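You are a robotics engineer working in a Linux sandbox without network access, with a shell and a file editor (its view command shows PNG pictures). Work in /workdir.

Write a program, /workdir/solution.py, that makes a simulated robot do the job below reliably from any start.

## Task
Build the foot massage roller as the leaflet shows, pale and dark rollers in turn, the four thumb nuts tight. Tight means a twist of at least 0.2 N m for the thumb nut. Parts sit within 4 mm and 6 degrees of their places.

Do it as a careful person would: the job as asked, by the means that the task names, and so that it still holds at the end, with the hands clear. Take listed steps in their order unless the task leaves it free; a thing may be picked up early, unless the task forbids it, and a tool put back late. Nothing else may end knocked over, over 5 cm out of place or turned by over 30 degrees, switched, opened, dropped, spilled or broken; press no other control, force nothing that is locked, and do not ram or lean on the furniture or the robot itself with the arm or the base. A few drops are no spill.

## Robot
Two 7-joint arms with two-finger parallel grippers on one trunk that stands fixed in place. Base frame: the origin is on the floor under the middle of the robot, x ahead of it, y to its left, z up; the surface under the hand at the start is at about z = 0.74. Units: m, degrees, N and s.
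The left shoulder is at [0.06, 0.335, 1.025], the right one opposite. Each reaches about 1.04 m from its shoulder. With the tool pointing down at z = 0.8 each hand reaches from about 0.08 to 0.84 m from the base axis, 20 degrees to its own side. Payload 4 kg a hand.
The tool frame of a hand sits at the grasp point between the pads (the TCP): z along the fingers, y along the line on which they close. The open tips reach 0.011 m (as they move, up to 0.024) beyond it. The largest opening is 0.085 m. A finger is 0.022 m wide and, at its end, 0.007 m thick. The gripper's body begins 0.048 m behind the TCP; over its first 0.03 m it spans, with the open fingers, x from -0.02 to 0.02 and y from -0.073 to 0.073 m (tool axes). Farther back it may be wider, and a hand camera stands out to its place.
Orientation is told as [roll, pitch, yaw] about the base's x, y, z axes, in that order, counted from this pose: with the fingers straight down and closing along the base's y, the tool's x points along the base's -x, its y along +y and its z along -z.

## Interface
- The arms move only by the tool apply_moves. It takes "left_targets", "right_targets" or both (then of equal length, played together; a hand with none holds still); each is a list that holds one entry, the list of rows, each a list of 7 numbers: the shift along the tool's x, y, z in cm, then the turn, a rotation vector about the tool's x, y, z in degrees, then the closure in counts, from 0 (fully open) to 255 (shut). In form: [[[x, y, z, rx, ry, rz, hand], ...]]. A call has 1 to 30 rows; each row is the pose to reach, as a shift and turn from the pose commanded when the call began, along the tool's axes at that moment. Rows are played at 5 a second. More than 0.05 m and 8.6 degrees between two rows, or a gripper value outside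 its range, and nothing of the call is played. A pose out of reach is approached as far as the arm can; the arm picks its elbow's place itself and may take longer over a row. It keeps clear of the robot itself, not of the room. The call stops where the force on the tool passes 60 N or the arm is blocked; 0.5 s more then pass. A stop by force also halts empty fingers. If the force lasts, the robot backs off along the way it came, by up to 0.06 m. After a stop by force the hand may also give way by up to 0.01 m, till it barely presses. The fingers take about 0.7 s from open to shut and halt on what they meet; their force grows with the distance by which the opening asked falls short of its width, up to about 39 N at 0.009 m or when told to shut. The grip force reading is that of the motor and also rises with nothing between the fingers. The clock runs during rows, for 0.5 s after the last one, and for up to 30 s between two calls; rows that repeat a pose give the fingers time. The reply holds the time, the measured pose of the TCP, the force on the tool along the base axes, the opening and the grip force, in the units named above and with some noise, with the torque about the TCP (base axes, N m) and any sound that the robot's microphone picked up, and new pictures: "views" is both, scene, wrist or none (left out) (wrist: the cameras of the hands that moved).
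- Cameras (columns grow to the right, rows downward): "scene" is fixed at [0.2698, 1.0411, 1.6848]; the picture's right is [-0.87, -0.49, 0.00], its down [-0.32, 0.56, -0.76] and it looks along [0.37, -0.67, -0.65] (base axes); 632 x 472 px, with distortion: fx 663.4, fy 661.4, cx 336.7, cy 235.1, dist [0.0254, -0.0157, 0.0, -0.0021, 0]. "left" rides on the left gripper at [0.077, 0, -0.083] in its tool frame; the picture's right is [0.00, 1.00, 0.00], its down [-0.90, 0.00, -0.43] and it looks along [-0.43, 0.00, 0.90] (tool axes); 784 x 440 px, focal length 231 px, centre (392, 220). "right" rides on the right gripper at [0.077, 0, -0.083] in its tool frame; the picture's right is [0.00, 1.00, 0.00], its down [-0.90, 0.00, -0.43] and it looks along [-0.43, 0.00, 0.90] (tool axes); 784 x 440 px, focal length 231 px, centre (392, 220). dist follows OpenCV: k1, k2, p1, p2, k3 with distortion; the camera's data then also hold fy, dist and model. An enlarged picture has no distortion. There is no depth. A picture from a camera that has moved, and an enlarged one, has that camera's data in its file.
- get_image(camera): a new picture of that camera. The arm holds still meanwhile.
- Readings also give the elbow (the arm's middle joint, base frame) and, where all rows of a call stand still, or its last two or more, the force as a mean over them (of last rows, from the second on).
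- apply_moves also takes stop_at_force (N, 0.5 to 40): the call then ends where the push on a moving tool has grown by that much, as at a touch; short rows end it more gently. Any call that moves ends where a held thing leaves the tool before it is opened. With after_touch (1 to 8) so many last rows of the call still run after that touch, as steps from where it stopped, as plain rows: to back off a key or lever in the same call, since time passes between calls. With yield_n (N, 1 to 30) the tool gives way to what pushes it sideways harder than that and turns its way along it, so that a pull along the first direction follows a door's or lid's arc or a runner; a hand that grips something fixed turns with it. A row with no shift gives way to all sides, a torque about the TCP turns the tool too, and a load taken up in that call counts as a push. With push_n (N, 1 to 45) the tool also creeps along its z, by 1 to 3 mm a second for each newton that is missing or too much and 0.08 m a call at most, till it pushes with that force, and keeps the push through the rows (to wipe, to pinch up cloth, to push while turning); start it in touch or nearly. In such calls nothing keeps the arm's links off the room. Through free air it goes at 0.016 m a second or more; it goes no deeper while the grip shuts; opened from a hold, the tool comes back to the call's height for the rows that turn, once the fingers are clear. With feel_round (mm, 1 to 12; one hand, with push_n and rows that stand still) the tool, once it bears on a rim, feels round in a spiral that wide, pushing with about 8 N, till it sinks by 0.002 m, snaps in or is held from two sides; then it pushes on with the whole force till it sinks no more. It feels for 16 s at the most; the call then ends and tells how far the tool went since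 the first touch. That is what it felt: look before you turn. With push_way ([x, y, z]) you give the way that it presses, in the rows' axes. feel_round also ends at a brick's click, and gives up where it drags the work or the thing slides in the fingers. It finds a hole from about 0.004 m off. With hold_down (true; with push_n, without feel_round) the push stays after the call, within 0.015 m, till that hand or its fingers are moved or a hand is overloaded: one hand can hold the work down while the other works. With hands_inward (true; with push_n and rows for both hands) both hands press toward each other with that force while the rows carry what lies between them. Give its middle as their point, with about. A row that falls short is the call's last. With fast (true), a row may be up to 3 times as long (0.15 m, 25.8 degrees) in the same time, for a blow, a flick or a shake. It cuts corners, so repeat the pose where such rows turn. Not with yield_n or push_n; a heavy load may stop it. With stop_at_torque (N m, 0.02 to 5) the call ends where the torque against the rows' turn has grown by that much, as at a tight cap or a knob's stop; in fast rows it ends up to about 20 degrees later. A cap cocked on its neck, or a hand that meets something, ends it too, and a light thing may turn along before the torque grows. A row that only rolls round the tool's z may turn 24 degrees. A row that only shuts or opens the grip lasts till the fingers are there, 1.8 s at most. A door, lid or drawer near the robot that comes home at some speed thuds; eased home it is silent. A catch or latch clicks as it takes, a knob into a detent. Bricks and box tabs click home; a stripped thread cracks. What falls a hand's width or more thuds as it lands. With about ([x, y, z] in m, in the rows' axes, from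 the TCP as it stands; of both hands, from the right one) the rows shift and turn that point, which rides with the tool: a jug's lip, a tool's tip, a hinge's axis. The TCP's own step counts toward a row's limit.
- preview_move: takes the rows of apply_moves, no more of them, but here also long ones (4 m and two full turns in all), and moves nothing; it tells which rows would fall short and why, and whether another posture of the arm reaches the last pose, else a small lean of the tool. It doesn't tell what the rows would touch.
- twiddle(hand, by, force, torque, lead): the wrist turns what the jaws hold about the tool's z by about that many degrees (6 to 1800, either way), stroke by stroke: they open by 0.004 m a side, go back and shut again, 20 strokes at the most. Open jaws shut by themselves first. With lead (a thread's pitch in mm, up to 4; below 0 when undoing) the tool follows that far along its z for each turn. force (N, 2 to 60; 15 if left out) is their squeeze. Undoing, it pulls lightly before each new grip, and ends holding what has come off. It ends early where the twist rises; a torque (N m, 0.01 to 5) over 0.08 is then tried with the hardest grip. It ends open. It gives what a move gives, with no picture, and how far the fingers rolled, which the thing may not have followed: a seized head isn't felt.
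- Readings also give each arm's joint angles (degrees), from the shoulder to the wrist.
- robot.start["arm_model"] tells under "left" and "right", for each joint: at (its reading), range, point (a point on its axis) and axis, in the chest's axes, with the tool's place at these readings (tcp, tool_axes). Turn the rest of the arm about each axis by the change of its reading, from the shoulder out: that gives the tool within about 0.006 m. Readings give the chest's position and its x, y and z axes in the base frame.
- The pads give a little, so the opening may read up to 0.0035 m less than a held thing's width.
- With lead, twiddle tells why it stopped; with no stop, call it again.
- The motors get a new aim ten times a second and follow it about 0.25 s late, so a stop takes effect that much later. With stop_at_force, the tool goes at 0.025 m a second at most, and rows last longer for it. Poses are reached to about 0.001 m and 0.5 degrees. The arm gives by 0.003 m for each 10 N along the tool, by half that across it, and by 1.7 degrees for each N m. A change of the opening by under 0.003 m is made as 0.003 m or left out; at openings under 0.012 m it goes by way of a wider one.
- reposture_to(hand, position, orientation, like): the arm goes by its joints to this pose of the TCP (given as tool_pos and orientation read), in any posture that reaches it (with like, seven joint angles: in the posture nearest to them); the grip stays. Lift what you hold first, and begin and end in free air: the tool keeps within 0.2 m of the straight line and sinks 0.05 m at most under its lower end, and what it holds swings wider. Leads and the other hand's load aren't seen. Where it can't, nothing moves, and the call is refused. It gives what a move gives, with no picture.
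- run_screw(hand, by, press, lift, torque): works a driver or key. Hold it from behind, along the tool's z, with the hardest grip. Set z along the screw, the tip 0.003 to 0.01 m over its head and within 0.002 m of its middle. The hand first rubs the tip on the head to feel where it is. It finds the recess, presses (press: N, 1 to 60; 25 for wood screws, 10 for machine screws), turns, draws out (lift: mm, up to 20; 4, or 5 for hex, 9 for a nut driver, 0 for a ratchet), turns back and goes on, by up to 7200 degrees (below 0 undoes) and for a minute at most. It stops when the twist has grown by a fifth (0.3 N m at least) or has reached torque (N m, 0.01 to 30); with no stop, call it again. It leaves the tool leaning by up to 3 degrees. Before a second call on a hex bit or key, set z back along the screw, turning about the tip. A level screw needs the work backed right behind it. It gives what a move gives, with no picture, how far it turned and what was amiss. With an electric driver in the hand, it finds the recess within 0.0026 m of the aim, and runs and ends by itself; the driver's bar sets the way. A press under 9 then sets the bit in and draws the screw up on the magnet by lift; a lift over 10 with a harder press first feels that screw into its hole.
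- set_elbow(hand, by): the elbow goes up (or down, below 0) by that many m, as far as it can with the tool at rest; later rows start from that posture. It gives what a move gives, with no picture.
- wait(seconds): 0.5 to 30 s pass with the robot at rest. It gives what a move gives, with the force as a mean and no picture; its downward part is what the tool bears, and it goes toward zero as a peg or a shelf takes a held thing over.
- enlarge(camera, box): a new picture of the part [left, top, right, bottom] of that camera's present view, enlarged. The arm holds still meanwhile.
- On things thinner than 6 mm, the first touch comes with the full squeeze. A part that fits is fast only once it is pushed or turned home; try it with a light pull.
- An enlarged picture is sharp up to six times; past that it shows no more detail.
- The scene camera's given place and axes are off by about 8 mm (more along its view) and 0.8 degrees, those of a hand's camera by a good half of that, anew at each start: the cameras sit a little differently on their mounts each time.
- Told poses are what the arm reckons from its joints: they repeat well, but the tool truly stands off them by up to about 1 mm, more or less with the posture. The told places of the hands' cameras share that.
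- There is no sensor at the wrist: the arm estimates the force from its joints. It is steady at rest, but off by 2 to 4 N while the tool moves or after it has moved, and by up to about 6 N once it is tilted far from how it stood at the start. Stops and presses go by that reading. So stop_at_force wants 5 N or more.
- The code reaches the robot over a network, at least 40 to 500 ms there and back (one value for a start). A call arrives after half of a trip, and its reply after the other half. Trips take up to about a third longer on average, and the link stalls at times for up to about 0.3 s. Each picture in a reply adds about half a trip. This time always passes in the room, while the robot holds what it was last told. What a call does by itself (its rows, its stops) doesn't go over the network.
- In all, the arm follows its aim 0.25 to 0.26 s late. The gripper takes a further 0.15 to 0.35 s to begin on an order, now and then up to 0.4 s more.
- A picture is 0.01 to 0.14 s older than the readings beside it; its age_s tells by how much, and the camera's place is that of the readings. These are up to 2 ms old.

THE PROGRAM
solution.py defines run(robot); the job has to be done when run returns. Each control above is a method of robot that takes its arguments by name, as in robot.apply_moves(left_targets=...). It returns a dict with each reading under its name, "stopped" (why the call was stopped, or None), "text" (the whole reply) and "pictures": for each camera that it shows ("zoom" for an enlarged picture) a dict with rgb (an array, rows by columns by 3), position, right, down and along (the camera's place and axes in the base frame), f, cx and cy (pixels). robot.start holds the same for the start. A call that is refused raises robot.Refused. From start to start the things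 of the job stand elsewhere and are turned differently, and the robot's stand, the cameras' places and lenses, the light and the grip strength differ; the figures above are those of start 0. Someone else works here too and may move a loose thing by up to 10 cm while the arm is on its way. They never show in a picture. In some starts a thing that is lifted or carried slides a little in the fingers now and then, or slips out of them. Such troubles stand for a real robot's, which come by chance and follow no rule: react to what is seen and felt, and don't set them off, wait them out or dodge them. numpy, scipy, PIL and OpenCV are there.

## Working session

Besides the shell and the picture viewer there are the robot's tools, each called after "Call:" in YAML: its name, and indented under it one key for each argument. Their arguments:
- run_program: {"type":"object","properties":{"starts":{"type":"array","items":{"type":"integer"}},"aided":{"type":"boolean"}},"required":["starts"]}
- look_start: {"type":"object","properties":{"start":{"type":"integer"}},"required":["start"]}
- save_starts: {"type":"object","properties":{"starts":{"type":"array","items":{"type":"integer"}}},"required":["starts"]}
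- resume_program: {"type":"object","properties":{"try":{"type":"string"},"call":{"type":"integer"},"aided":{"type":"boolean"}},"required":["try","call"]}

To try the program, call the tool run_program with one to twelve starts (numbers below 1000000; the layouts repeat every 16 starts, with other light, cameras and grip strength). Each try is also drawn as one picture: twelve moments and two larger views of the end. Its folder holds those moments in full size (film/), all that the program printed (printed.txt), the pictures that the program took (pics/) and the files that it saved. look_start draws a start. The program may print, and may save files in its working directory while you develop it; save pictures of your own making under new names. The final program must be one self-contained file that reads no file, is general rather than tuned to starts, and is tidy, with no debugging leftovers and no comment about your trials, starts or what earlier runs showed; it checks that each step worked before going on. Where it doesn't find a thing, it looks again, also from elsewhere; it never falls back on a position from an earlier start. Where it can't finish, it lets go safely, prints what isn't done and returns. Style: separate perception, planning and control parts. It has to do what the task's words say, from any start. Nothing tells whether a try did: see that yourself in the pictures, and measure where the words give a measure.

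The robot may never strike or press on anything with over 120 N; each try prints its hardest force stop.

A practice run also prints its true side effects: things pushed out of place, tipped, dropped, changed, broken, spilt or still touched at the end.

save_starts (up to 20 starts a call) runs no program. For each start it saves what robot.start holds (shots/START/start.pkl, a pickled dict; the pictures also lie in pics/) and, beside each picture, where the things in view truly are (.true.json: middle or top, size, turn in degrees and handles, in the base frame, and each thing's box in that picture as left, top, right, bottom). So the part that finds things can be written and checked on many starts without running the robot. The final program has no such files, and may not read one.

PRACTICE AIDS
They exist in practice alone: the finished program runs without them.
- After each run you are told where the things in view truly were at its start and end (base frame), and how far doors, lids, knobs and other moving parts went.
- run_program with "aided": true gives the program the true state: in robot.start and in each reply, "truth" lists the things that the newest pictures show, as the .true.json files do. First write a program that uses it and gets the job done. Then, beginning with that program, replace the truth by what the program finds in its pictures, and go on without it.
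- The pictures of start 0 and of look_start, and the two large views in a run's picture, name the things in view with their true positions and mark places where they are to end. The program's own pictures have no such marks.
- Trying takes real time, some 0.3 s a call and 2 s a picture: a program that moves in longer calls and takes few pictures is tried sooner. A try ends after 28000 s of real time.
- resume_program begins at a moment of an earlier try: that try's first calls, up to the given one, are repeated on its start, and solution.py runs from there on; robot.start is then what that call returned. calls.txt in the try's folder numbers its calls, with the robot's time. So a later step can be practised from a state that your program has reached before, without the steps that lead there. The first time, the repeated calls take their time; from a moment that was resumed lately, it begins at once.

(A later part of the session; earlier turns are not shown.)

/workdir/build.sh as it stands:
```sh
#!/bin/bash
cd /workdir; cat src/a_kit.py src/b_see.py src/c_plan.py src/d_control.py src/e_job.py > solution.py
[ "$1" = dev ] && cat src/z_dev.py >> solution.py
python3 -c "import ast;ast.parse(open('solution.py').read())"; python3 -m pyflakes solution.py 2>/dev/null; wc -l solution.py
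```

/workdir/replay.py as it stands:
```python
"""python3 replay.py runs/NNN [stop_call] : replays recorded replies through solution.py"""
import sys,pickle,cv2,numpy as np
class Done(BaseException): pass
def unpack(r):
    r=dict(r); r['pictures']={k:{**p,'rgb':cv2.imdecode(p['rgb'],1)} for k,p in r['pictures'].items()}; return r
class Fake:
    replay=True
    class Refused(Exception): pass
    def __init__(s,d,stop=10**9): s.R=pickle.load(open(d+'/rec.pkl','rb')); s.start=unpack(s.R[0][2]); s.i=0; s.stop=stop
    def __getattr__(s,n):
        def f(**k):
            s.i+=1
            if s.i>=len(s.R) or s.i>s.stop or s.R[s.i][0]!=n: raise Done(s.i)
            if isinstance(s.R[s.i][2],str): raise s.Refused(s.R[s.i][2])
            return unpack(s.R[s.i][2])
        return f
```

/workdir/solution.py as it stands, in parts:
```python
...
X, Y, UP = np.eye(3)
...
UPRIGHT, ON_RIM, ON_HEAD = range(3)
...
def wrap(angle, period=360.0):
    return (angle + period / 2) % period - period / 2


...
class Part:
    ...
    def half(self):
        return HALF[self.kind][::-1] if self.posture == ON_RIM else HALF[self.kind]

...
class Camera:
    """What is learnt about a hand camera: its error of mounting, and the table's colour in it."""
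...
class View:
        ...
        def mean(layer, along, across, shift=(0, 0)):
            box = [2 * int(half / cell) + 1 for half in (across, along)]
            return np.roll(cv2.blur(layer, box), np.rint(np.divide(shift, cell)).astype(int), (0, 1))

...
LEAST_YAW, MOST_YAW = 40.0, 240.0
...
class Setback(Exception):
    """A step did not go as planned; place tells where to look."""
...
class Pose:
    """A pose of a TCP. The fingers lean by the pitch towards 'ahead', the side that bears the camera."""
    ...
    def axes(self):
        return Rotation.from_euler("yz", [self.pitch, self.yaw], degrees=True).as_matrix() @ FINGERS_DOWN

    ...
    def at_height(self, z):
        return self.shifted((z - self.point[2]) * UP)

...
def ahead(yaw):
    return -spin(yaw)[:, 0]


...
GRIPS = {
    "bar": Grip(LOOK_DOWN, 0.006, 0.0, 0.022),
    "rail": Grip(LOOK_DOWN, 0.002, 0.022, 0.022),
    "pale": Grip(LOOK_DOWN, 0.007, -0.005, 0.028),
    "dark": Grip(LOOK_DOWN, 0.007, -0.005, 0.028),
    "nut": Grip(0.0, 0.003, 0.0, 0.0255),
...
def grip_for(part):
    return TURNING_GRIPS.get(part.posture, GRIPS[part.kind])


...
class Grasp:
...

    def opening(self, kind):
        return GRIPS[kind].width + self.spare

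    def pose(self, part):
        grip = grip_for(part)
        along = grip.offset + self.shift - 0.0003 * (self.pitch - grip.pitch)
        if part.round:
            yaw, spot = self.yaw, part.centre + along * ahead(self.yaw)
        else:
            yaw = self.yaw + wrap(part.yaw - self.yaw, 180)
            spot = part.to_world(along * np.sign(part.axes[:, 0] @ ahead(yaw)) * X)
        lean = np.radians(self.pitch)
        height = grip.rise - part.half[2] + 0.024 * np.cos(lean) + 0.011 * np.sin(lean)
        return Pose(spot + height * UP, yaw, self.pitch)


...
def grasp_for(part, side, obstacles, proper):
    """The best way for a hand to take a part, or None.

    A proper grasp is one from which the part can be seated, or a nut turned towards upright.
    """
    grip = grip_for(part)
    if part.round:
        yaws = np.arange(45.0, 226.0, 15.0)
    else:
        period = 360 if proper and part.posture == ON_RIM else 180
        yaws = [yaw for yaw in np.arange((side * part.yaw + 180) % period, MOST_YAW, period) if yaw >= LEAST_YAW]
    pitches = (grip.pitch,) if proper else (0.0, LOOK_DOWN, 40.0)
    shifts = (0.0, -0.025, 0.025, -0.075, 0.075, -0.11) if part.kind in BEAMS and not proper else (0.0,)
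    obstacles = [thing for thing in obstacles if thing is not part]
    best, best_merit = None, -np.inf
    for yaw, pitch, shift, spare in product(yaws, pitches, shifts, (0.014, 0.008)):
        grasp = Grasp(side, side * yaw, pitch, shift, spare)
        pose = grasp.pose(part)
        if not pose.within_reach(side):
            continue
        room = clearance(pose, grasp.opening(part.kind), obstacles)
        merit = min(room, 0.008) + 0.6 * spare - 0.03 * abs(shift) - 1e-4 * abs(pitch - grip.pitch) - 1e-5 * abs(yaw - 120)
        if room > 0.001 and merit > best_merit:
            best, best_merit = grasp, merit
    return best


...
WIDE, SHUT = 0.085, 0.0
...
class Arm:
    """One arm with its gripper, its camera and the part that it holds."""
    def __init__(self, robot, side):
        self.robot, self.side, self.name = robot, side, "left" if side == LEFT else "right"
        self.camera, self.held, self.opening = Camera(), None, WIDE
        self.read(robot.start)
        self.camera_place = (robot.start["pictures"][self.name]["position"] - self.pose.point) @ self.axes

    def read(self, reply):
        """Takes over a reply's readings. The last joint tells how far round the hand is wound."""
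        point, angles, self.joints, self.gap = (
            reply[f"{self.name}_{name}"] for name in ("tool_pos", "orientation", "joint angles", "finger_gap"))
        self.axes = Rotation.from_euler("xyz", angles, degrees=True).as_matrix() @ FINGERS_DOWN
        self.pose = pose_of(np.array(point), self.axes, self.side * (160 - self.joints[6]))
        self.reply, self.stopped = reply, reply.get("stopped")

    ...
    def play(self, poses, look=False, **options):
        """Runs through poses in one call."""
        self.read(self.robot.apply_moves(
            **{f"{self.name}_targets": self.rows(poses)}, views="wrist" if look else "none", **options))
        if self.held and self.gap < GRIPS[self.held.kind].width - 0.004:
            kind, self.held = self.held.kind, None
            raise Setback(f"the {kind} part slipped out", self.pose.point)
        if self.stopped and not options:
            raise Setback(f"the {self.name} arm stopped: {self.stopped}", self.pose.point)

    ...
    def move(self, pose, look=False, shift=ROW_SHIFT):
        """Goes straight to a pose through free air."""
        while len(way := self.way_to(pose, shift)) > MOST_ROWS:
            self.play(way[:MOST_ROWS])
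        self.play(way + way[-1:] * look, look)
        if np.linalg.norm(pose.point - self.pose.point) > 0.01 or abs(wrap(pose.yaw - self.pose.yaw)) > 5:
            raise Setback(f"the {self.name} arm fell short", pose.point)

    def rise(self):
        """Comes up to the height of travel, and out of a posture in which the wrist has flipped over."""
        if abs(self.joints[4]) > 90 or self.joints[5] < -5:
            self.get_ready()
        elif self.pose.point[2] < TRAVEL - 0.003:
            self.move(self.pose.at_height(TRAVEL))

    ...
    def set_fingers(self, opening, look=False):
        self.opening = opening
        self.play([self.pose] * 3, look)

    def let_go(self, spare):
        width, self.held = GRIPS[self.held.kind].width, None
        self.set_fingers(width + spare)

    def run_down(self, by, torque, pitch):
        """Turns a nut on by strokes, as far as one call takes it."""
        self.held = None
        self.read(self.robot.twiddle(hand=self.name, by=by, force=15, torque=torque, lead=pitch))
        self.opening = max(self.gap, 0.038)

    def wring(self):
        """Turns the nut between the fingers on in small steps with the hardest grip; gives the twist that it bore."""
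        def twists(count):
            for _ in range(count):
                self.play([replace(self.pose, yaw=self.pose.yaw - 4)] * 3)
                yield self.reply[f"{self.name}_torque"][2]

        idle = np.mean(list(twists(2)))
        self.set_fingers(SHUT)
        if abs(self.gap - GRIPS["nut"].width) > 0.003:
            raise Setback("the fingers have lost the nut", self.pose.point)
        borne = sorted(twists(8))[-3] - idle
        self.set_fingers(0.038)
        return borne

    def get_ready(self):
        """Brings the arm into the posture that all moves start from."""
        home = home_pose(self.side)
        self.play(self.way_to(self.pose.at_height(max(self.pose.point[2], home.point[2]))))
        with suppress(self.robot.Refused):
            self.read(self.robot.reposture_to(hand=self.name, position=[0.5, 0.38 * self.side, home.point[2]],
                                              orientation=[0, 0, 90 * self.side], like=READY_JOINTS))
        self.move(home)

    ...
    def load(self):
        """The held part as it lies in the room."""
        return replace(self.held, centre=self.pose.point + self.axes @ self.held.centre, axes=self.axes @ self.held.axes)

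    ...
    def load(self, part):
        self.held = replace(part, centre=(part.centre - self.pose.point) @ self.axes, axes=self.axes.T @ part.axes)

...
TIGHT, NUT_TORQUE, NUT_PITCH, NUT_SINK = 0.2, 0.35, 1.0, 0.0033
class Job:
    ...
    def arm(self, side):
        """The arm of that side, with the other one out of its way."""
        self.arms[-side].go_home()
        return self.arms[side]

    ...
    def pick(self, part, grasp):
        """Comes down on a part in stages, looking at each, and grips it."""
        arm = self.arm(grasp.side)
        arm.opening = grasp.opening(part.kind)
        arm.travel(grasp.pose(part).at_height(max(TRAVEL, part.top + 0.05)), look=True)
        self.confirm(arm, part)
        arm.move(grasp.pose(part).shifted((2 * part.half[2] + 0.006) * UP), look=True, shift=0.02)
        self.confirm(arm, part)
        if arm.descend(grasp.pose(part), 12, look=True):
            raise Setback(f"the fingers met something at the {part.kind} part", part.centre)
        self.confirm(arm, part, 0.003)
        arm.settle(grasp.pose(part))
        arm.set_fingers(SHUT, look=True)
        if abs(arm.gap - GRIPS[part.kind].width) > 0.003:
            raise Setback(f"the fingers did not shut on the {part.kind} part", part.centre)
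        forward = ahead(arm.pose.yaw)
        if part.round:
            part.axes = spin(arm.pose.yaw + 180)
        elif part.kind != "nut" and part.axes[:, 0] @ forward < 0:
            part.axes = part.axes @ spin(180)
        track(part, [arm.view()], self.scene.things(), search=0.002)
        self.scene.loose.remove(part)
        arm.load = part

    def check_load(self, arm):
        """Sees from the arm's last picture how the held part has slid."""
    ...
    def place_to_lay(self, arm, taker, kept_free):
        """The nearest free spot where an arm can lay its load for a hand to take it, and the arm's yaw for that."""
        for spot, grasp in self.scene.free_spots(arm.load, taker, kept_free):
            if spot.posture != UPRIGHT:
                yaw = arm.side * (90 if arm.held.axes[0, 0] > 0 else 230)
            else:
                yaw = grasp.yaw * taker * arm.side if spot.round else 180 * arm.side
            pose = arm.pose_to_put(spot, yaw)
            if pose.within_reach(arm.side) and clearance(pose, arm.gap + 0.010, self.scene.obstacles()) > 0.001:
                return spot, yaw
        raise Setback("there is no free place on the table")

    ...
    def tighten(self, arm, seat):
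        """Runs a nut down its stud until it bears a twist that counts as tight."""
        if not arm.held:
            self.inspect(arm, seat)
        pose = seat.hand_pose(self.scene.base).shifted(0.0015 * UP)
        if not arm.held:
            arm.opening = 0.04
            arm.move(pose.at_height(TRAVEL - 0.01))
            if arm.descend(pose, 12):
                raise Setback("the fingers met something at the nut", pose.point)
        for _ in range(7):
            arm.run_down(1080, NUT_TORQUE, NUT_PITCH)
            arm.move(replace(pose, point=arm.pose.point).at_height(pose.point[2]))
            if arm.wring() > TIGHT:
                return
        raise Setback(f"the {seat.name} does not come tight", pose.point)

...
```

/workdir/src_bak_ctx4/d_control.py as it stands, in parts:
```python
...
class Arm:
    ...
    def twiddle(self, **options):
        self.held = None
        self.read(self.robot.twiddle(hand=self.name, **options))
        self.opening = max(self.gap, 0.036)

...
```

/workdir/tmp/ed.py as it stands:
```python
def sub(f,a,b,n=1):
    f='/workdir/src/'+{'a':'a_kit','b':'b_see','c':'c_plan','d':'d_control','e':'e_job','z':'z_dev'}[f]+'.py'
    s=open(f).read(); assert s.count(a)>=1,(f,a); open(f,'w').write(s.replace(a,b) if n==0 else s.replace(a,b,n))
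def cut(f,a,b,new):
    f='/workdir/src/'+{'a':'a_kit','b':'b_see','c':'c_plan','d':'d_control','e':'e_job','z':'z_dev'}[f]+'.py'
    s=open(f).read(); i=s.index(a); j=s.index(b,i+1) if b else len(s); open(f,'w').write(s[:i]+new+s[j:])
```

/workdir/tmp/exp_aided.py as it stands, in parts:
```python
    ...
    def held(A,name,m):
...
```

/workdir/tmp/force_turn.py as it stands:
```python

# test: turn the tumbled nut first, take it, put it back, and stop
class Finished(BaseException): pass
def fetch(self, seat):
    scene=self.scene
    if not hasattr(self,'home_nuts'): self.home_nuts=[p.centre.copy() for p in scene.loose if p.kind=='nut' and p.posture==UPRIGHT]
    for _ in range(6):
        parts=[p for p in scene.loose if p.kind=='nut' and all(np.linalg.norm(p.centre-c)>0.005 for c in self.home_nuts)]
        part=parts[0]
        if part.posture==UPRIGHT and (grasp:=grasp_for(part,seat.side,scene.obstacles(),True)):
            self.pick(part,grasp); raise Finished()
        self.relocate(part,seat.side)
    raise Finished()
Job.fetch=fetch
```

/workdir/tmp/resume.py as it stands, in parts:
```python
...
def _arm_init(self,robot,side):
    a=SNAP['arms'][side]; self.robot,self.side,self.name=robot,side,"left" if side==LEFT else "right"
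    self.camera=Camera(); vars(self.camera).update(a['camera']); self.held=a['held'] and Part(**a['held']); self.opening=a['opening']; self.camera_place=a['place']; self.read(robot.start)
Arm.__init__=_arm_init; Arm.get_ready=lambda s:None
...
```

```bash
cd /workdir && cut -c1-150 runs/021_start162/log.txt | grep -v "posture\|settle"
```

```text
#0 t0 recover the nut part slipped out
#6 t683   find_base base ok [649.6  49.  750. ] tilt 0.0 sup 1.00 moved [0.6 0.1 0. ] px 0.5 err[-0.4  0.   0. ] dyaw -0.1 truetilt 0
#6 t683   review nut ok [540.1 -49.6 747. ] tilt 0.0 sup 0.95 moved [-0.  0.  0.] px 0.0 err[0.1 0.4 0. ] dyaw 0.0 truetilt 0
#6 t683   review nut ok [541.2  18.8 747. ] tilt 0.0 sup 1.00 moved [ 0. -0. -0.] px 0.0 err[ 0.2 -0.2 -0. ] dyaw 0.0 truetilt 0
#6 t683   discover nut ok [531.6  87.3 752.3] tilt 4.0 sup 0.68 moved [-0.3 -0.1 -0.7] px 1.0 err[-0.4  0.3 -0.7] dyaw 0.0 truetilt 90
#6 t683   discover nut ok [531.4  87.5 753. ] tilt 0.0 sup 0.68 moved [ 0.3  0.1 -0. ] px 0.2 err[-0.6  0.5 -0. ] dyaw 0.0 truetilt 90
#6 t683 fill far left nut
#8 t692   inspect base ok [649.7  49.8 750. ] tilt 0.0 sup 1.00 moved [-0.8  0.   0. ] px 6.9 err[-0.3  0.8  0. ] dyaw 0.0 truetilt 0
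#8 t692 recover the nut part cannot be taken where it lies
#8 t692 survey
#17 t715   find_base base ok [649.5  49.6 750. ] tilt 0.0 sup 0.98 moved [ 0.3 -0.2  0. ] px 0.6 err[-0.5  0.6  0. ] dyaw -0.2 truetilt 0
#17 t715   review nut ok [540.1 -49.5 747. ] tilt 0.0 sup 0.97 moved [ 0.  0. -0.] px 0.0 err[0.1 0.5 0. ] dyaw 0.0 truetilt 0
#17 t715   review nut ok [541.1  19.1 747. ] tilt 0.0 sup 1.00 moved [-0. -0.  0.] px 0.0 err[ 0.1  0.1 -0. ] dyaw 0.0 truetilt 0
#17 t715   review nut ok [ 670.4 -129.6  747. ] tilt 0.0 sup 0.96 moved [-0. -0. -0.] px 0.0 err[-0.6  0.4 -0. ] dyaw 0.0 truetilt 0
#17 t715   review nut ok [531.1  87.8 753. ] tilt 0.0 sup 0.70 moved [0.  0.1 0. ] px 0.0 err[-0.9  0.8  0. ] dyaw 0.0 truetilt 90
#17 t715 fill far left nut
#20 t726   inspect base ok [649.5  50.  750. ] tilt 0.0 sup 1.00 moved [-0.5 -0.   0. ] px 4.9 err[-0.5  1.   0. ] dyaw -0.1 truetilt 0
#20 t726 recover the nut part cannot be taken where it lies
#20 t726 survey
#29 t748   find_base base ok [649.8  49.7 750. ] tilt 0.0 sup 0.98 moved [0.4 0.4 0. ] px 0.3 err[-0.2  0.7  0. ] dyaw -0.1 truetilt 0
#29 t748   review nut ok [540.1 -49.5 747. ] tilt 0.0 sup 0.97 moved [-0. -0. -0.] px 0.0 err[ 0.1  0.5 -0. ] dyaw 0.0 truetilt 0
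#29 t748   review nut ok [541.2  19.2 747. ] tilt 0.0 sup 1.00 moved [-0. -0. -0.] px 0.0 err[ 0.2  0.2 -0. ] dyaw 0.0 truetilt 0
#29 t748   review nut ok [ 670.5 -129.6  747. ] tilt 0.0 sup 0.96 moved [ 0.  0. -0.] px 0.0 err[-0.5  0.4 -0. ] dyaw 0.0 truetilt 0
#29 t748   review nut ok [531.3  88.  753. ] tilt 0.0 sup 0.75 moved [ 0.  0. -0.] px 0.0 err[-0.7  1.  -0. ] dyaw 0.0 truetilt 90
#29 t748 fill far left nut
#32 t759   inspect base ok [649.8  49.9 750. ] tilt 0.0 sup 1.00 moved [-0.2 -0.   0. ] px 2.4 err[-0.2  0.9  0. ] dyaw -0.1 truetilt 0
#32 t759 recover the nut part cannot be taken where it lies
#32 t759 survey
#41 t781   find_base base ok [649.2  49.3 750. ] tilt 0.0 sup 0.99 moved [ 0.6 -0.7  0. ] px 0.7 err[-0.8  0.3  0. ] dyaw -0.1 truetilt 0
#41 t781   review nut ok [540.  -49.6 747. ] tilt 0.0 sup 0.90 moved [-0.  0. -0.] px 0.0 err[ 0.   0.4 -0. ] dyaw 0.0 truetilt 0
#41 t781   review nut ok [541.1  19.1 747. ] tilt 0.0 sup 0.97 moved [ 0.  0. -0.] px 0.0 err[ 0.1  0.1 -0. ] dyaw 0.0 truetilt 0
#41 t781   review nut ok [ 670.5 -129.9  747. ] tilt 0.0 sup 0.96 moved [-0. -0. -0.] px 0.0 err[-0.5  0.1 -0. ] dyaw 0.0 truetilt 0
#41 t781   review nut ok [530.9  87.8 753. ] tilt 0.0 sup 0.69 moved [-0.  0.  0.] px 0.0 err[-1.1  0.8  0. ] dyaw 0.0 truetilt 90
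#41 t781 fill far left nut
#44 t792   inspect base ok [649.2  49.6 750. ] tilt 0.0 sup 1.00 moved [-0.2  0.   0. ] px 2.5 err[-0.8  0.6  0. ] dyaw 0.1 truetilt 0
#44 t792 recover the nut part cannot be taken where it lies
#44 t792 survey
#53 t815   find_base base ok [650.   49.6 750. ] tilt 0.0 sup 0.98 moved [0.  0.8 0. ] px 0.1 err[-0.   0.6  0. ] dyaw -0.2 truetilt 0
#53 t815   review nut ok [540.4 -49.6 747. ] tilt 0.0 sup 0.94 moved [-0.  0. -0.] px 0.0 err[ 0.4  0.4 -0. ] dyaw 0.0 truetilt 0
#53 t815   review nut ok [541.4  19.  747. ] tilt 0.0 sup 1.00 moved [ 0. -0.  0.] px 0.0 err[ 0.4 -0.  -0. ] dyaw 0.0 truetilt 0
#53 t815   review nut ok [ 670.8 -129.8  747. ] tilt 0.0 sup 0.96 moved [-0. -0. -0.] px 0.0 err[-0.2  0.2 -0. ] dyaw 0.0 truetilt 0
#53 t815   review nut ok [531.4  87.8 753. ] tilt 0.0 sup 0.74 moved [-0. -0.  0.] px 0.0 err[-0.6  0.8  0. ] dyaw 0.0 truetilt 90
#53 t815 fill far left nut
#56 t826   inspect base ok [650.   49.8 750. ] tilt 0.0 sup 1.00 moved [-0.3  0.   0. ] px 2.6 err[0.  0.8 0. ] dyaw -0.1 truetilt 0
#56 t826 recover the nut part cannot be taken where it lies
#56 t826 survey
#65 t848   find_base base ok [649.8  49.4 750. ] tilt 0.0 sup 0.98 moved [ 0.4 -0.2 -0. ] px 0.5 err[-0.2  0.4  0. ] dyaw -0.2 truetilt 0
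#65 t848   review nut ok [540.2 -49.6 747. ] tilt 0.0 sup 0.96 moved [-0. -0. -0.] px 0.0 err[ 0.2  0.4 -0. ] dyaw 0.0 truetilt 0
#65 t848   review nut ok [541.2  19.  747. ] tilt 0.0 sup 1.00 moved [-0. -0.  0.] px 0.0 err[ 0.2 -0.  -0. ] dyaw 0.0 truetilt 0
#65 t848   review nut ok [ 670.6 -129.9  747. ] tilt 0.0 sup 0.96 moved [-0. -0. -0.] px 0.0 err[-0.4  0.1 -0. ] dyaw 0.0 truetilt 0
#65 t848   review nut ok [531.3  87.8 753. ] tilt 0.0 sup 0.69 moved [0. 0. 0.] px 0.0 err[-0.7  0.8  0. ] dyaw 0.0 truetilt 90
#65 t848 fill far left nut
#68 t858   inspect base ok [649.8  49.8 750. ] tilt 0.0 sup 1.00 moved [-0.4 -0.   0. ] px 3.8 err[-0.2  0.8  0. ] dyaw -0.2 truetilt 0
#68 t858 recover the nut part cannot be taken where it lies
#68 t858 survey
#77 t880   find_base base ok [650.4  49.6 750. ] tilt 0.0 sup 0.96 moved [0.2 0.6 0. ] px 0.5 err[0.4 0.6 0. ] dyaw -0.2 truetilt 0
#77 t880   review nut ok [540.3 -49.6 747. ] tilt 0.0 sup 0.95 moved [0. 0. 0.] px 0.0 err[ 0.3  0.4 -0. ] dyaw 0.0 truetilt 0
#77 t880   review nut ok [541.5  18.9 747. ] tilt 0.0 sup 1.00 moved [0. 0. 0.] px 0.0 err[ 0.5 -0.1 -0. ] dyaw 0.0 truetilt 0
#77 t880   review nut ok [ 670.7 -129.9  747. ] tilt 0.0 sup 0.96 moved [-0.  0. -0.] px 0.0 err[-0.3  0.1 -0. ] dyaw 0.0 truetilt 0
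#77 t880   review nut ok [531.1  87.7 753. ] tilt 0.0 sup 0.72 moved [0.  0.1 0. ] px 0.0 err[-0.9  0.7  0. ] dyaw 0.0 truetilt 90
#77 t880 fill far left nut
#80 t892   inspect base ok [650.4  49.5 750. ] tilt 0.0 sup 1.00 moved [0.1 0.  0. ] px 1.2 err[0.4 0.5 0. ] dyaw -0.2 truetilt 0
```

```bash
cd /workdir/tmp && cat > e41.py <<'EOF'
from ed import *
cut('c','    def opening(self, kind):','        lean = np.radians','''    def width(self, part):
        """How wide a part is between the fingers; a nut on its rim may be taken by its faces."""
        by_faces = part.posture == ON_RIM and abs(part.axes[:, 0] @ ahead(self.yaw)) < 0.7
        return 2 * part.half[0] if by_faces else GRIPS[part.kind].width

    def opening(self, part):
        return self.width(part) + self.spare

    def pose(self, part):
        grip = grip_for(part)
        along = grip.offset + self.shift - 0.0003 * (self.pitch - grip.pitch)
        yaw = self.yaw if part.round else self.yaw + wrap(part.yaw - self.yaw, 90)
        way = ahead(yaw) if part.kind == "nut" else np.sign(part.axes[:, 0] @ ahead(yaw)) * part.axes[:, 0]
''')
sub('c','return Pose(spot + height * UP, yaw, self.pitch)','return Pose(part.centre + along * way + height * UP, yaw, self.pitch)')
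sub('c','period = 360 if proper and part.posture == ON_RIM else 180','period = (360 if proper else 90) if part.posture == ON_RIM else 180')
sub('c','grasp.opening(part.kind)','grasp.opening(part)')
sub('e','grasp.opening(part.kind)','grasp.opening(part)')
sub('e','abs(arm.gap - GRIPS[part.kind].width) > 0.003','abs(arm.gap - grasp.width(part)) > 0.003')
sub('e','''        arm.load = part

    def check_load''','''        arm.load, arm.held_width = part, grasp.width(part)

    def check_load''')
sub('d','self.camera, self.held, self.opening = Camera(), None, WIDE','self.camera, self.opening = Camera(), WIDE\n        self.held, self.held_width = None, 0.0')
sub('d','self.gap < GRIPS[self.held.kind].width - 0.004','self.gap < self.held_width - 0.004')
sub('d','''        width, self.held = GRIPS[self.held.kind].width, None
        self.set_fingers(width + spare)''','''        self.held = None
        self.set_fingers(self.held_width + spare)''')
sub('e','''                yaw = arm.side * (90 if arm.held.axes[0, 0] > 0 else 230)
''','''                facing = arm.side * (arm.load.yaw + 180 - arm.pose.yaw)
                yaw = arm.side * (90 if LEAST_YAW < (90 + facing) % 360 < MOST_YAW else 230)
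''')
EOF
python3 e41.py; cd ..; sed -i "s/self.opening=a\['opening'\];/self.opening=a['opening']; self.held_width=a['held'] and GRIPS[self.held.kind].width;/" tmp/resume.py;  ./build.sh dev && python3 tmp/resume.py runs/017_start162 319 && cat tmp/force_turn.py | sed 's/self.pick(part,grasp); raise Finished()/return self.pick(part,grasp)/' >> solution.py && echo "SEATS=SEATS[:10]; ATTEMPTS=2" >> solution.py
```

```text
1630 solution.py
```

Call:
resume_program:
  try: "017_start162"
  call: 319
  aided: true

```text
start 162: the program ran to its end; ended at 952 s after 83 calls; force stops 0; side effects: none; picture: runs/022_start162/film.png
truly, at the start (base frame, m): roller base middle [0.801, 0.067, 0.775], turned -93.0 degrees; notched bar middle [0.715, 0.252, 0.755], turned 3.0 degrees; top rail middle [0.783, 0.382, 0.746], turned -1.0 degrees; notched bar middle [0.709, 0.316, 0.755], turned -7.0 degrees; top rail middle [0.745, 0.483, 0.746], turned -1.0 degrees; ribbed roller middle [0.752, -0.159, 0.762], turned -89.0 degrees; studded roller middle [0.755, -0.309, 0.762], turned -89.0 degrees; ribbed roller middle [0.753, -0.209, 0.762], turned -89.0 degrees; studded roller middle [0.756, -0.359, 0.762], turned -89.0 degrees; ribbed roller middle [0.754, -0.259, 0.762], turned -89.0 degrees; thumb nut middle [0.668, 0.07, 0.747], turned -172.0 degrees; thumb nut middle [0.676, -0.025, 0.747], turned 175.0 degrees; thumb nut middle [0.616, 0.018, 0.747], turned 154.0 degrees; thumb nut middle [0.612, -0.054, 0.747], turned -148.0 degrees
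truly, at the end (base frame, m): roller base middle [0.65, 0.05, 0.775], turned -90.0 degrees; notched bar middle [0.711, 0.05, 0.773], turned -90.0 degrees; top rail middle [0.711, 0.049, 0.794], turned -90.0 degrees; notched bar middle [0.59, 0.049, 0.773], turned -90.0 degrees; top rail middle [0.59, 0.049, 0.794], turned -90.0 degrees; ribbed roller middle [0.649, 0.149, 0.782], turned -90.0 degrees; studded roller middle [0.65, 0.1, 0.782], turned -90.0 degrees; ribbed roller middle [0.65, 0.05, 0.782], turned -89.0 degrees; studded roller middle [0.651, 0.0, 0.782], turned -90.0 degrees; ribbed roller middle [0.65, -0.05, 0.782], turned -89.0 degrees; thumb nut middle [0.71, 0.177, 0.808], turned 85.0 degrees; thumb nut middle [0.671, -0.13, 0.747], turned -171.0 degrees; thumb nut middle [0.541, 0.019, 0.747], turned 154.0 degrees; thumb nut middle [0.54, -0.05, 0.747], turned -147.0 degrees; roller rest middle [0.754, -0.259, 0.746], turned -89.0 degrees
The foot massage roller is built.
clock 952 calls 83 cpu 6
```

```bash
cd /workdir && cut -c1-150 runs/022_start162/log.txt | grep -v "posture\|settle\|review" | head -60
```

```text
#0 t0 recover the nut part slipped out
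#6 t683   find_base base ok [649.7  49.  750. ] tilt 0.0 sup 1.00 moved [0.7 0.2 0. ] px 0.6 err[-0.3 -0.   0. ] dyaw -0.1 truetilt 0
#6 t683   discover nut ok [531.7  87.2 752.6] tilt 4.2 sup 0.71 moved [-0.3 -0.  -0.4] px 1.1 err[-0.3  0.2 -0.4] dyaw 0.0 truetilt 90
#6 t683   discover nut ok [531.4  87.5 753. ] tilt 0.0 sup 0.65 moved [0.3 0.1 0. ] px 0.3 err[-0.6  0.5  0. ] dyaw 0.0 truetilt 90
#6 t683 fill far left nut
#8 t692   inspect base ok [649.7  49.7 750. ] tilt 0.0 sup 1.00 moved [-0.8 -0.  -0. ] px 7.1 err[-0.3  0.7  0. ] dyaw -0.2 truetilt 0
#8 t692 pick nut[531.4  87.5 753. ] 115 Grasp(side=1, yaw=np.float64(204.73258314015953), pitch=25.0, shift=0.0, spare=0.014)
#9 t698   pick nut ok [532.6  87.  753. ] tilt 0.0 sup 0.91 moved [-1.  -0.9 -0. ] px 1.3 err[0.6 0.  0. ] dyaw 0.0 truetilt 90
#10 t700   pick nut ok [532.8  86.2 753. ] tilt 0.0 sup 1.00 moved [-0.8  0.2 -0. ] px 1.2 err[ 0.8 -0.8 -0. ] dyaw 0.0 truetilt 90
#11 t704     apply_m {'stop_at_force': 12} z 0.7694 F [1.8, -1.9, 1.8] gap 0.0279 
#11 t704   pick nut ok [532.   86.9 753. ] tilt 0.0 sup 0.95 moved [ 1.   0.4 -0. ] px 2.0 err[ 0.  -0.1 -0. ] dyaw 0.0 truetilt 90
#15 t709   pick nut ok [532.1  87.  753. ] tilt 0.0 sup 0.50 moved [ 0.1 -0.   0. ] px 0.2 err[ 0.1  0.  -0. ] dyaw 0.0 truetilt 89
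#15 t709 put_down left  
#17 t715   check_load nut ok [580.  269.3 824.4] tilt 0.1 sup 0.50 moved [-0.  -0.2 -1. ] px 0.8 err[-1.   0.3  0.4] dyaw 0.0 truetilt 90
#18 t720     apply_m {'stop_at_force': 9} z 0.7709 F [2.5, 1.0, 7.6] gap 0.0139 
#19 t722 pick nut[580. 270. 753.] 1 Grasp(side=1, yaw=np.float64(180.7123307479117), pitch=0.0, shift=0.0, spare=0.014)
#21 t727   pick nut ok [581.7 275.  753. ] tilt 0.0 sup 0.93 moved [ 1.7  5.  -0. ] px 5.9 err[-0.3  0.  -0. ] dyaw 0.0 truetilt 90
#22 t730   pick nut ok [581.5 274.8 753. ] tilt 0.0 sup 0.93 moved [-0.2 -0.3 -0. ] px 0.4 err[-0.5 -0.2 -0. ] dyaw 0.0 truetilt 90
#23 t733     apply_m {'stop_at_force': 12} z 0.7681 F [-0.4, -0.8, 1.3] gap 0.0394 
#23 t733   pick nut ok [581.5 275.1 753. ] tilt 0.0 sup 0.95 moved [-0.   0.3 -0. ] px 0.8 err[-0.5  0.1 -0. ] dyaw 0.0 truetilt 90
#27 t738   pick nut ok [581.7 275.5 753. ] tilt 0.0 sup 0.94 moved [ 0.3  0.4 -0. ] px 1.3 err[-0.3 -0.5 -0. ] dyaw 0.0 truetilt 90
#27 t738 put_down left  
#29 t743   check_load nut ok [579.8 280.  763.9] tilt 1.6 sup 0.77 moved [-0.5 -0.1 -0.8] px 1.0 err[-0.2  1.  -1.1] dyaw 0.0 truetilt 90
#31 t748     apply_m {'stop_at_force': 9} z 0.7595 F [3.3, -1.8, 10.5] gap 0.0258 
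#32 t750 pick nut[580. 280. 747.] -88 Grasp(side=1, yaw=np.float64(120.0), pitch=0.0, shift=0.0, spare=0.014)
#34 t754   pick nut ok [580.3 283.4 747. ] tilt 0.0 sup 1.00 moved [-3.4  0.4  0. ] px 3.6 err[-0.7  0.4  0. ] dyaw 0.0 truetilt 0
#35 t757   pick nut ok [580.4 283.5 747. ] tilt 0.0 sup 1.00 moved [ 0.2  0.1 -0. ] px 0.3 err[-0.6  0.5  0. ] dyaw 0.0 truetilt 0
#36 t759     apply_m {'stop_at_force': 12} z 0.7671 F [-0.2, -1.5, 2.9] gap 0.0394 
#36 t759   pick nut ok [580.3 283.8 747. ] tilt 0.0 sup 1.00 moved [-0.2  0.2 -0. ] px 0.4 err[-0.7  0.8 -0. ] dyaw 0.0 truetilt 0
#40 t763   pick nut ok [579.9 283.8 747. ] tilt 0.0 sup 0.94 moved [-0.2 -0.3  0. ] px 0.7 err[-0.1  0.8 -0. ] dyaw 0.0 truetilt 1
#46 t772   check_load nut ok [709.6 176.2 841. ] tilt 1.2 sup 0.76 moved [ 0.3  0.  -0.3] px 1.2 err[-0.4  0.2 -0. ] dyaw 0.0 truetilt 0
#50 t778     apply_m {'stop_at_force': 6} z 0.8326 F [-0.5, -0.4, 3.0] gap 0.0258 stopped in row 3 (left hand): the force on the tool changed 
#51 t779     apply_m {'stop_at_force': 6} z 0.8326 F [-1.9, 1.4, 5.9] gap 0.0258 
#51 t779   check_load nut ok [710.2 177.7 812.5] tilt 1.0 sup 0.82 moved [ 0.3  0.  -0.1] px 1.1 err[ 0.2  0.7 -0.5] dyaw 0.0 truetilt 0
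#51 t779    set_nut held [-0.5  0.2 20. ] foot 0.8055
#52 t841     twiddle {'hand': 'left', 'by': 1080, 'force': 15, 'torque': 0.35, 'lead': 1.0} z 0.8311 F [0.7, 0.2, 1.3] gap 0.0388  fingers rolled: 820
#65 t862    wring 0.02 [0.05, 0.02, 0.05, 0.07, -0.01, -0.04, 0.06, -0.02, 0.0, 0.09, -0.07, 0.03] grip 38.1
#66 t922     twiddle {'hand': 'left', 'by': 1080, 'force': 15, 'torque': 0.35, 'lead': 1.0} z 0.8265 F [1.5, 0.3, 0.8] gap 0.0384  fingers rolled: 770
#79 t943    wring 0.39 [-0.35, -0.12, -0.18, -0.12, 0.09, 0.04, -0.11, 0.15, 0.18, 0.22, 0.13, 0.12] grip 38.1
#82 t948   inspect base ok [649.7  49.8 750. ] tilt 0.0 sup 1.00 moved [-0.  0.  0.] px 0.2 err[-0.3 -0.2  0. ] dyaw -0.2 truetilt 0
#82 t948   seated nut ok [710.1 177.6 808.1] tilt 0.4 sup 0.90 moved [-0.  -0.   1.1] px 0.6 err[0.1 0.6 0.1] dyaw 0.0 truetilt 0
```

```bash
cd /workdir && cat > tmp/t25.py <<'EOF'
import sys,pickle
R=[r for r in pickle.load(open('/workdir/'+sys.argv[1]+'/rec.pkl','rb')) if not isinstance(r[2],str)]
s=sys.argv[2]
for n in range(int(sys.argv[3]),int(sys.argv[4])):
    r=R[n][2]; print(n,R[n][0][:5],r['clock'],r[s+'_tool_pos'],r[s+'_orientation'],'F',r[s+'_wrist_force'],'T',r[s+'_torque'],r[s+'_finger_gap'],r[s+'_joint angles'][4:])
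print(R[int(sys.argv[4])-2][2]['text'])
EOF
python3 tmp/t25.py runs/022_start162 left 52 80
```

```text
52 twidd 840.9 [0.7109, 0.1776, 0.8311] [-0.5, 0.1, -10.4] F [0.7, 0.2, 1.3] T [-0.07, 0.31, -0.02] 0.0388 [31.6, 77.2, 163.9]
53 apply 844.6 [0.71, 0.1779, 0.8285] [-0.1, -0.1, 89.8] F [1.7, 0.2, 0.9] T [0.02, 0.23, 0.03] 0.0388 [15.2, 73.6, 70.3]
54 apply 846.0 [0.7107, 0.1781, 0.8289] [-0.1, -0.2, 86.1] F [1.2, -2.3, 0.7] T [0.46, 0.35, 0.05] 0.0388 [15.8, 73.9, 73.8]
55 apply 847.4 [0.7102, 0.1782, 0.8285] [0.1, -0.4, 81.9] F [1.3, -2.2, 0.6] T [0.53, 0.15, 0.02] 0.0388 [16.6, 74.3, 77.6]
56 apply 848.8 [0.7106, 0.178, 0.8287] [0.1, -0.4, 81.9] F [1.0, -2.9, 1.2] T [0.56, 0.06, 0.05] 0.0258 [16.6, 74.3, 77.6]
57 apply 850.2 [0.7106, 0.178, 0.8287] [0.1, -0.4, 77.8] F [-0.8, -0.6, 2.0] T [0.05, -0.12, 0.07] 0.0258 [17.3, 74.3, 81.4]
58 apply 851.6 [0.7106, 0.178, 0.8286] [-0.1, -0.2, 73.9] F [0.8, -1.9, 1.1] T [0.29, 0.07, -0.01] 0.0258 [17.9, 73.9, 85.0]
59 apply 853.0 [0.7107, 0.178, 0.8286] [-0.1, -0.3, 70.0] F [0.9, 0.3, 1.0] T [-0.08, 0.18, -0.04] 0.0258 [18.6, 74.0, 88.6]
60 apply 854.4 [0.7107, 0.178, 0.8286] [-0.1, -0.3, 65.8] F [0.7, -0.2, 0.6] T [0.01, 0.16, 0.06] 0.0258 [19.3, 74.0, 92.5]
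61 apply 855.8 [0.7108, 0.1779, 0.8286] [-0.1, -0.3, 62.0] F [0.2, -0.9, 1.8] T [0.04, -0.13, -0.02] 0.0258 [19.9, 74.1, 96.0]
62 apply 857.1 [0.7108, 0.1778, 0.8285] [0.0, -0.3, 58.1] F [0.2, -0.3, 1.2] T [-0.02, 0.05, 0.0] 0.0258 [20.6, 74.5, 99.6]
63 apply 858.5 [0.7109, 0.1778, 0.8285] [0.0, -0.3, 54.0] F [1.7, -1.7, 1.7] T [0.14, 0.32, 0.09] 0.0258 [21.3, 74.5, 103.4]
64 apply 859.9 [0.7109, 0.1778, 0.8285] [0.0, -0.3, 49.9] F [0.4, 0.1, 1.2] T [-0.03, 0.11, -0.07] 0.0258 [22.0, 74.6, 107.3]
65 apply 861.9 [0.7109, 0.1778, 0.8286] [0.0, -0.3, 49.9] F [0.5, 0.3, 1.8] T [-0.07, 0.2, 0.03] 0.0384 [22.0, 74.6, 107.3]
66 twidd 922.3 [0.7106, 0.1774, 0.8265] [-0.2, -0.7, -0.1] F [1.5, 0.3, 0.8] T [0.09, 0.32, 0.17] 0.0384 [28.9, 74.3, 154.1]
67 apply 925.7 [0.7102, 0.1775, 0.8289] [0.1, 0.0, 89.8] F [0.8, -1.6, 1.3] T [0.06, 0.37, -0.06] 0.0384 [13.3, 73.9, 71.1]
68 apply 927.1 [0.7102, 0.1771, 0.829] [0.1, 0.0, 85.8] F [0.3, -0.2, 1.0] T [0.01, 0.11, -0.35] 0.0384 [14.1, 73.9, 74.8]
69 apply 928.5 [0.7102, 0.1771, 0.829] [0.1, -0.1, 82.0] F [0.7, -1.5, 1.8] T [0.22, 0.17, -0.12] 0.0384 [14.7, 74.0, 78.3]
70 apply 929.9 [0.7105, 0.1771, 0.8291] [0.0, -0.1, 82.0] F [2.2, -2.7, 2.7] T [0.34, 0.24, -0.18] 0.0258 [14.7, 73.9, 78.3]
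71 apply 931.2 [0.7105, 0.1771, 0.8291] [0.0, -0.1, 77.9] F [0.3, -1.3, 2.6] T [0.09, 0.03, -0.12] 0.0258 [15.5, 74.0, 82.1]
72 apply 932.6 [0.7105, 0.1771, 0.8291] [0.0, -0.1, 74.0] F [1.1, -0.4, 2.1] T [0.14, 0.47, 0.09] 0.0258 [16.1, 74.1, 85.7]
73 apply 934.0 [0.7105, 0.1771, 0.8291] [0.1, -0.1, 70.0] F [0.7, -1.3, 1.9] T [0.06, 0.28, 0.04] 0.0258 [16.8, 74.3, 89.4]
74 apply 935.4 [0.7103, 0.1771, 0.8291] [-0.1, -0.2, 65.9] F [2.1, -1.2, 1.6] T [0.07, 0.53, -0.11] 0.0258 [17.6, 73.9, 93.0]
75 apply 936.8 [0.7103, 0.1771, 0.829] [-0.1, -0.2, 62.0] F [0.6, 0.8, 2.1] T [-0.1, 0.32, 0.15] 0.0258 [18.3, 74.1, 96.6]
76 apply 938.2 [0.7103, 0.1771, 0.829] [0.0, -0.2, 57.9] F [-0.1, -0.4, 0.6] T [-0.01, -0.05, 0.18] 0.0258 [19.0, 74.1, 100.4]
77 apply 939.6 [0.7103, 0.1771, 0.829] [0.0, -0.2, 54.0] F [1.1, -0.5, -0.2] T [0.15, 0.12, 0.22] 0.0258 [19.6, 74.2, 104.1]
78 apply 941.0 [0.7103, 0.1771, 0.829] [0.0, -0.2, 50.0] F [1.9, -0.3, 1.9] T [0.13, 0.2, 0.13] 0.0258 [20.3, 74.3, 107.8]
79 apply 942.8 [0.7103, 0.1771, 0.8291] [0.0, -0.2, 50.0] F [1.3, -0.4, 1.9] T [0.1, 0.15, 0.12] 0.0388 [20.3, 74.4, 107.8]
clock: 941.0
left_tool_pos: [0.7103, 0.1771, 0.829]
left_orientation: [0.0, -0.2, 50.0]
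left_wrist_force: [1.9, -0.3, 1.9]
left_mean force: [1.52, -0.39, 2.23]
left_torque: [0.13, 0.2, 0.13]
left_finger_gap: 0.0258
left_gripper_force: 37.9
left_joint angles: [6.0, 62.5, -21.9, 45.8, 20.3, 74.3, 107.8]
left_elbow: [0.431, 0.2969, 1.2212]
right_tool_pos: [0.4797, -0.4485, 1.0008]
right_orientation: [0.4, 10.1, -139.9]
right_wrist_force: [0.0, -0.7, 1.4]
right_mean force: [0.07, -0.66, 1.43]
right_torque: [-0.06, 0.0, -0.03]
right_finger_gap: 0.0605
right_gripper_force: 0.1
right_joint angles: [-32.7, 16.9, -13.9, 96.6, -5.1, 61.5, 61.8]
right_elbow: [0.1591, -0.4, 1.4278]
left joints allow a turn about the tool's z of: [70.0, -310.0]
chest position: [0.0002, -0.0001, 1.0248]
chest axes: [[1.0, 0.0, 0.0], [0.0, 1.0, 0.0], [0.0, 0.0, 1.0]]
```

```bash
cd /workdir && python3 tmp/t25.py runs/018_start167 left 37 65 | head -28 | cut -c1-150; grep -h "twiddle" runs/017*/log.txt | awk '{print ($0 ~ /twist at the wrist/)?"stop":"none"}' | sort | uniq -c;  grep -h "twiddle" runs/017*/log.txt | sed 's/.*gap [0-9.]* //' | cut -c1-60 | sort | uniq -c | sort -rn | head -8
```

```text
37 twidd 1454.9 [0.6007, 0.1581, 0.826] [-0.3, -0.1, -29.9] F [0.3, 0.3, -0.9] T [-0.16, -0.06, 0.19] 0.0388 [42.4, 65.6, 163.6]
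38 apply 1459.4 [0.6008, 0.158, 0.8285] [-0.2, -0.2, 90.0] F [-0.2, 0.5, -0.8] T [-0.26, 0.07, 0.09] 0.0388 [17.6, 57.6, 59.8]
39 apply 1460.8 [0.6008, 0.158, 0.8283] [-0.2, -0.2, 86.2] F [-0.5, 0.3, -0.5] T [-0.19, -0.07, 0.14] 0.0388 [18.5, 57.7, 63.0]
40 apply 1462.2 [0.6011, 0.1579, 0.8288] [0.4, 0.2, 82.1] F [0.0, -0.1, -0.2] T [0.03, 0.04, 0.09] 0.0388 [19.0, 58.7, 67.0]
41 apply 1463.6 [0.6005, 0.1578, 0.8286] [-0.1, -0.2, 82.1] F [-0.4, -0.2, -0.8] T [-0.07, 0.12, -0.02] 0.026 [19.4, 57.9, 66.4]
42 apply 1465.0 [0.6005, 0.1578, 0.8286] [-0.2, -0.2, 78.3] F [-0.6, -2.4, -0.1] T [-0.01, 0.14, -0.06] 0.026 [20.2, 58.0, 69.7]
43 apply 1466.5 [0.6005, 0.1578, 0.8286] [0.0, -0.1, 73.9] F [-0.1, -2.3, 0.2] T [-0.03, -0.01, 0.04] 0.026 [21.1, 58.5, 73.6]
44 apply 1467.9 [0.6005, 0.1578, 0.8286] [0.0, -0.1, 70.2] F [0.0, -1.3, 0.0] T [0.05, -0.01, 0.07] 0.026 [21.9, 58.7, 76.7]
45 apply 1469.3 [0.6005, 0.1578, 0.8286] [0.1, -0.1, 66.0] F [0.5, -0.8, 0.7] T [-0.07, 0.18, 0.14] 0.026 [22.8, 59.0, 80.3]
46 apply 1470.8 [0.6005, 0.1578, 0.8286] [0.1, -0.1, 62.3] F [0.5, 0.3, -0.3] T [-0.04, 0.02, 0.07] 0.026 [23.6, 59.2, 83.4]
47 apply 1472.2 [0.6006, 0.1578, 0.8286] [0.2, -0.1, 58.1] F [-0.3, 0.1, -0.2] T [0.01, -0.11, 0.15] 0.026 [24.5, 59.5, 87.0]
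48 apply 1473.6 [0.6005, 0.158, 0.8285] [-0.3, 0.2, 54.3] F [0.9, 0.1, -0.1] T [0.03, 0.04, 0.08] 0.026 [25.2, 59.1, 90.5]
49 apply 1475.1 [0.6004, 0.1579, 0.8285] [-0.2, -0.3, 50.0] F [0.0, -0.2, 0.1] T [-0.08, 0.07, 0.18] 0.026 [26.4, 59.3, 93.8]
50 apply 1476.5 [0.6005, 0.1578, 0.8285] [0.3, -0.1, 50.0] F [-0.1, -0.1, 0.0] T [-0.09, 0.08, 0.1] 0.0388 [26.2, 60.2, 94.0]
51 twidd 1542.5 [0.6005, 0.1585, 0.8275] [0.0, -0.5, 72.3] F [0.6, 0.7, -0.2] T [-0.16, 0.12, 0.03] 0.0396 [21.7, 58.5, 74.7]
52 apply 1543.9 [0.601, 0.1586, 0.8286] [0.2, 0.0, 89.9] F [1.9, 0.6, -0.3] T [0.1, 0.29, 0.12] 0.0396 [17.4, 58.1, 60.3]
53 apply 1545.3 [0.6009, 0.1585, 0.8287] [-0.3, 0.1, 85.9] F [1.3, 0.7, -0.4] T [-0.06, 0.13, 0.06] 0.0396 [18.4, 57.4, 63.5]
54 apply 1546.8 [0.6007, 0.1584, 0.8286] [0.0, 0.0, 81.9] F [0.7, -0.1, -0.8] T [0.01, 0.11, 0.08] 0.0396 [19.2, 58.1, 67.0]
55 apply 1548.8 [0.6007, 0.1584, 0.8287] [0.0, 0.0, 81.8] F [0.3, 0.5, 0.6] T [-0.01, 0.15, 0.01] 0.0256 [19.3, 58.0, 67.0]
56 apply 1550.2 [0.6005, 0.1577, 0.8288] [-0.1, 0.0, 78.3] F [0.9, -0.3, 0.3] T [0.09, 0.07, 0.34] 0.0252 [20.1, 58.1, 69.9]
57 apply 1551.6 [0.601, 0.1586, 0.8286] [0.2, 0.0, 74.3] F [1.9, -1.0, -1.5] T [0.06, 0.05, 0.39] 0.0252 [20.9, 58.7, 73.4]
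58 apply 1553.1 [0.601, 0.1584, 0.8286] [0.2, 0.0, 70.5] F [1.4, -0.3, -1.8] T [-0.01, 0.07, 0.3] 0.0256 [21.7, 58.9, 76.7]
59 apply 1554.5 [0.6011, 0.1587, 0.8285] [-0.2, -0.1, 66.2] F [1.7, 0.5, -0.6] T [0.11, 0.35, 0.4] 0.0256 [22.8, 58.5, 80.1]
60 apply 1556.0 [0.6007, 0.1578, 0.8283] [-0.2, -0.1, 62.2] F [1.3, -1.5, -1.6] T [-0.01, 0.28, 0.38] 0.026 [23.7, 58.7, 83.5]
61 apply 1557.4 [0.6012, 0.1588, 0.8285] [0.2, 0.0, 58.2] F [1.6, -0.3, -1.0] T [-0.06, 0.01, 0.27] 0.026 [24.4, 59.6, 87.2]
62 apply 1558.8 [0.601, 0.1583, 0.8285] [0.2, 0.0, 54.0] F [2.0, -1.0, -0.5] T [0.07, 0.15, 0.26] 0.0256 [25.3, 59.8, 90.7]
63 apply 1560.3 [0.6009, 0.158, 0.8285] [-0.2, -0.2, 49.9] F [0.9, -0.8, -0.9] T [0.05, 0.09, 0.13] 0.0256 [26.4, 59.4, 93.9]
64 apply 1561.7 [0.6009, 0.158, 0.8285] [-0.2, -0.2, 49.9] F [1.5, -1.3, -1.2] T [0.12, 0.19, 0.16] 0.0388 [26.4, 59.4, 94.0]
    103 none
     27 stop
     27 the twist at the wrist rose to the torque asked for fingers 
     22  fingers rolled: 720.0 strokes: 5
     12  fingers rolled: 900.0 strokes: 6
      9  fingers rolled: 180.0 strokes: 3
      9  fingers rolled: 180.0 strokes: 2
      5  fingers rolled: 950.0 strokes: 6
      5  fingers rolled: 840.0 strokes: 6
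      4  fingers rolled: 970.0 strokes: 6
```

```bash
cd /workdir/tmp && cat > e42.py <<'EOF'
from ed import *
cut('d','    def run_down','    def get_ready','''    def run_down(self, by, torque, pitch):
        """Turns a nut on by strokes, as far as one call takes it, and tells whether the torque was reached."""
        self.held = None
        self.read(self.robot.twiddle(hand=self.name, by=by, force=15, torque=torque, lead=pitch))
        self.opening = max(self.gap, 0.038)
        return "torque asked" in (self.stopped or "")

    def wring(self):
        """Turns the nut between the fingers on in small steps with the hardest grip; gives the twist that it bore."""
        self.set_fingers(SHUT)
        if abs(self.gap - GRIPS["nut"].width) > 0.003:
            raise Setback("the fingers have lost the nut", self.pose.point)
        twists = []
        for _ in range(8):
            self.play([replace(self.pose, yaw=self.pose.yaw - 4)] * 3)
            twists.append(self.reply[f"{self.name}_torque"][2])
        self.set_fingers(0.038)
        return np.mean(twists)

''')
cut('e','        for _ in range(7):\n            arm.run_down','        raise Setback(f"the {seat.name} does not come tight"','''        signs = []
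        for _ in range(7):
            signs.append(arm.run_down(1080, NUT_TORQUE, NUT_PITCH))
            arm.move(replace(pose, point=arm.pose.point).at_height(pose.point[2]))
            signs.append(arm.wring() > TIGHT)
            if sum(signs[-4:]) >= 2:
                return
''')
sub('e','"""Runs a nut down its stud until it bears a twist that counts as tight."""','"""Runs a nut down its stud until two trials show that it bears a twist that counts as tight."""')
EOF
python3 e42.py; cd ..
./build.sh dev; echo "ATTEMPTS=4" >> solution.py
```

```text
1630 solution.py
```

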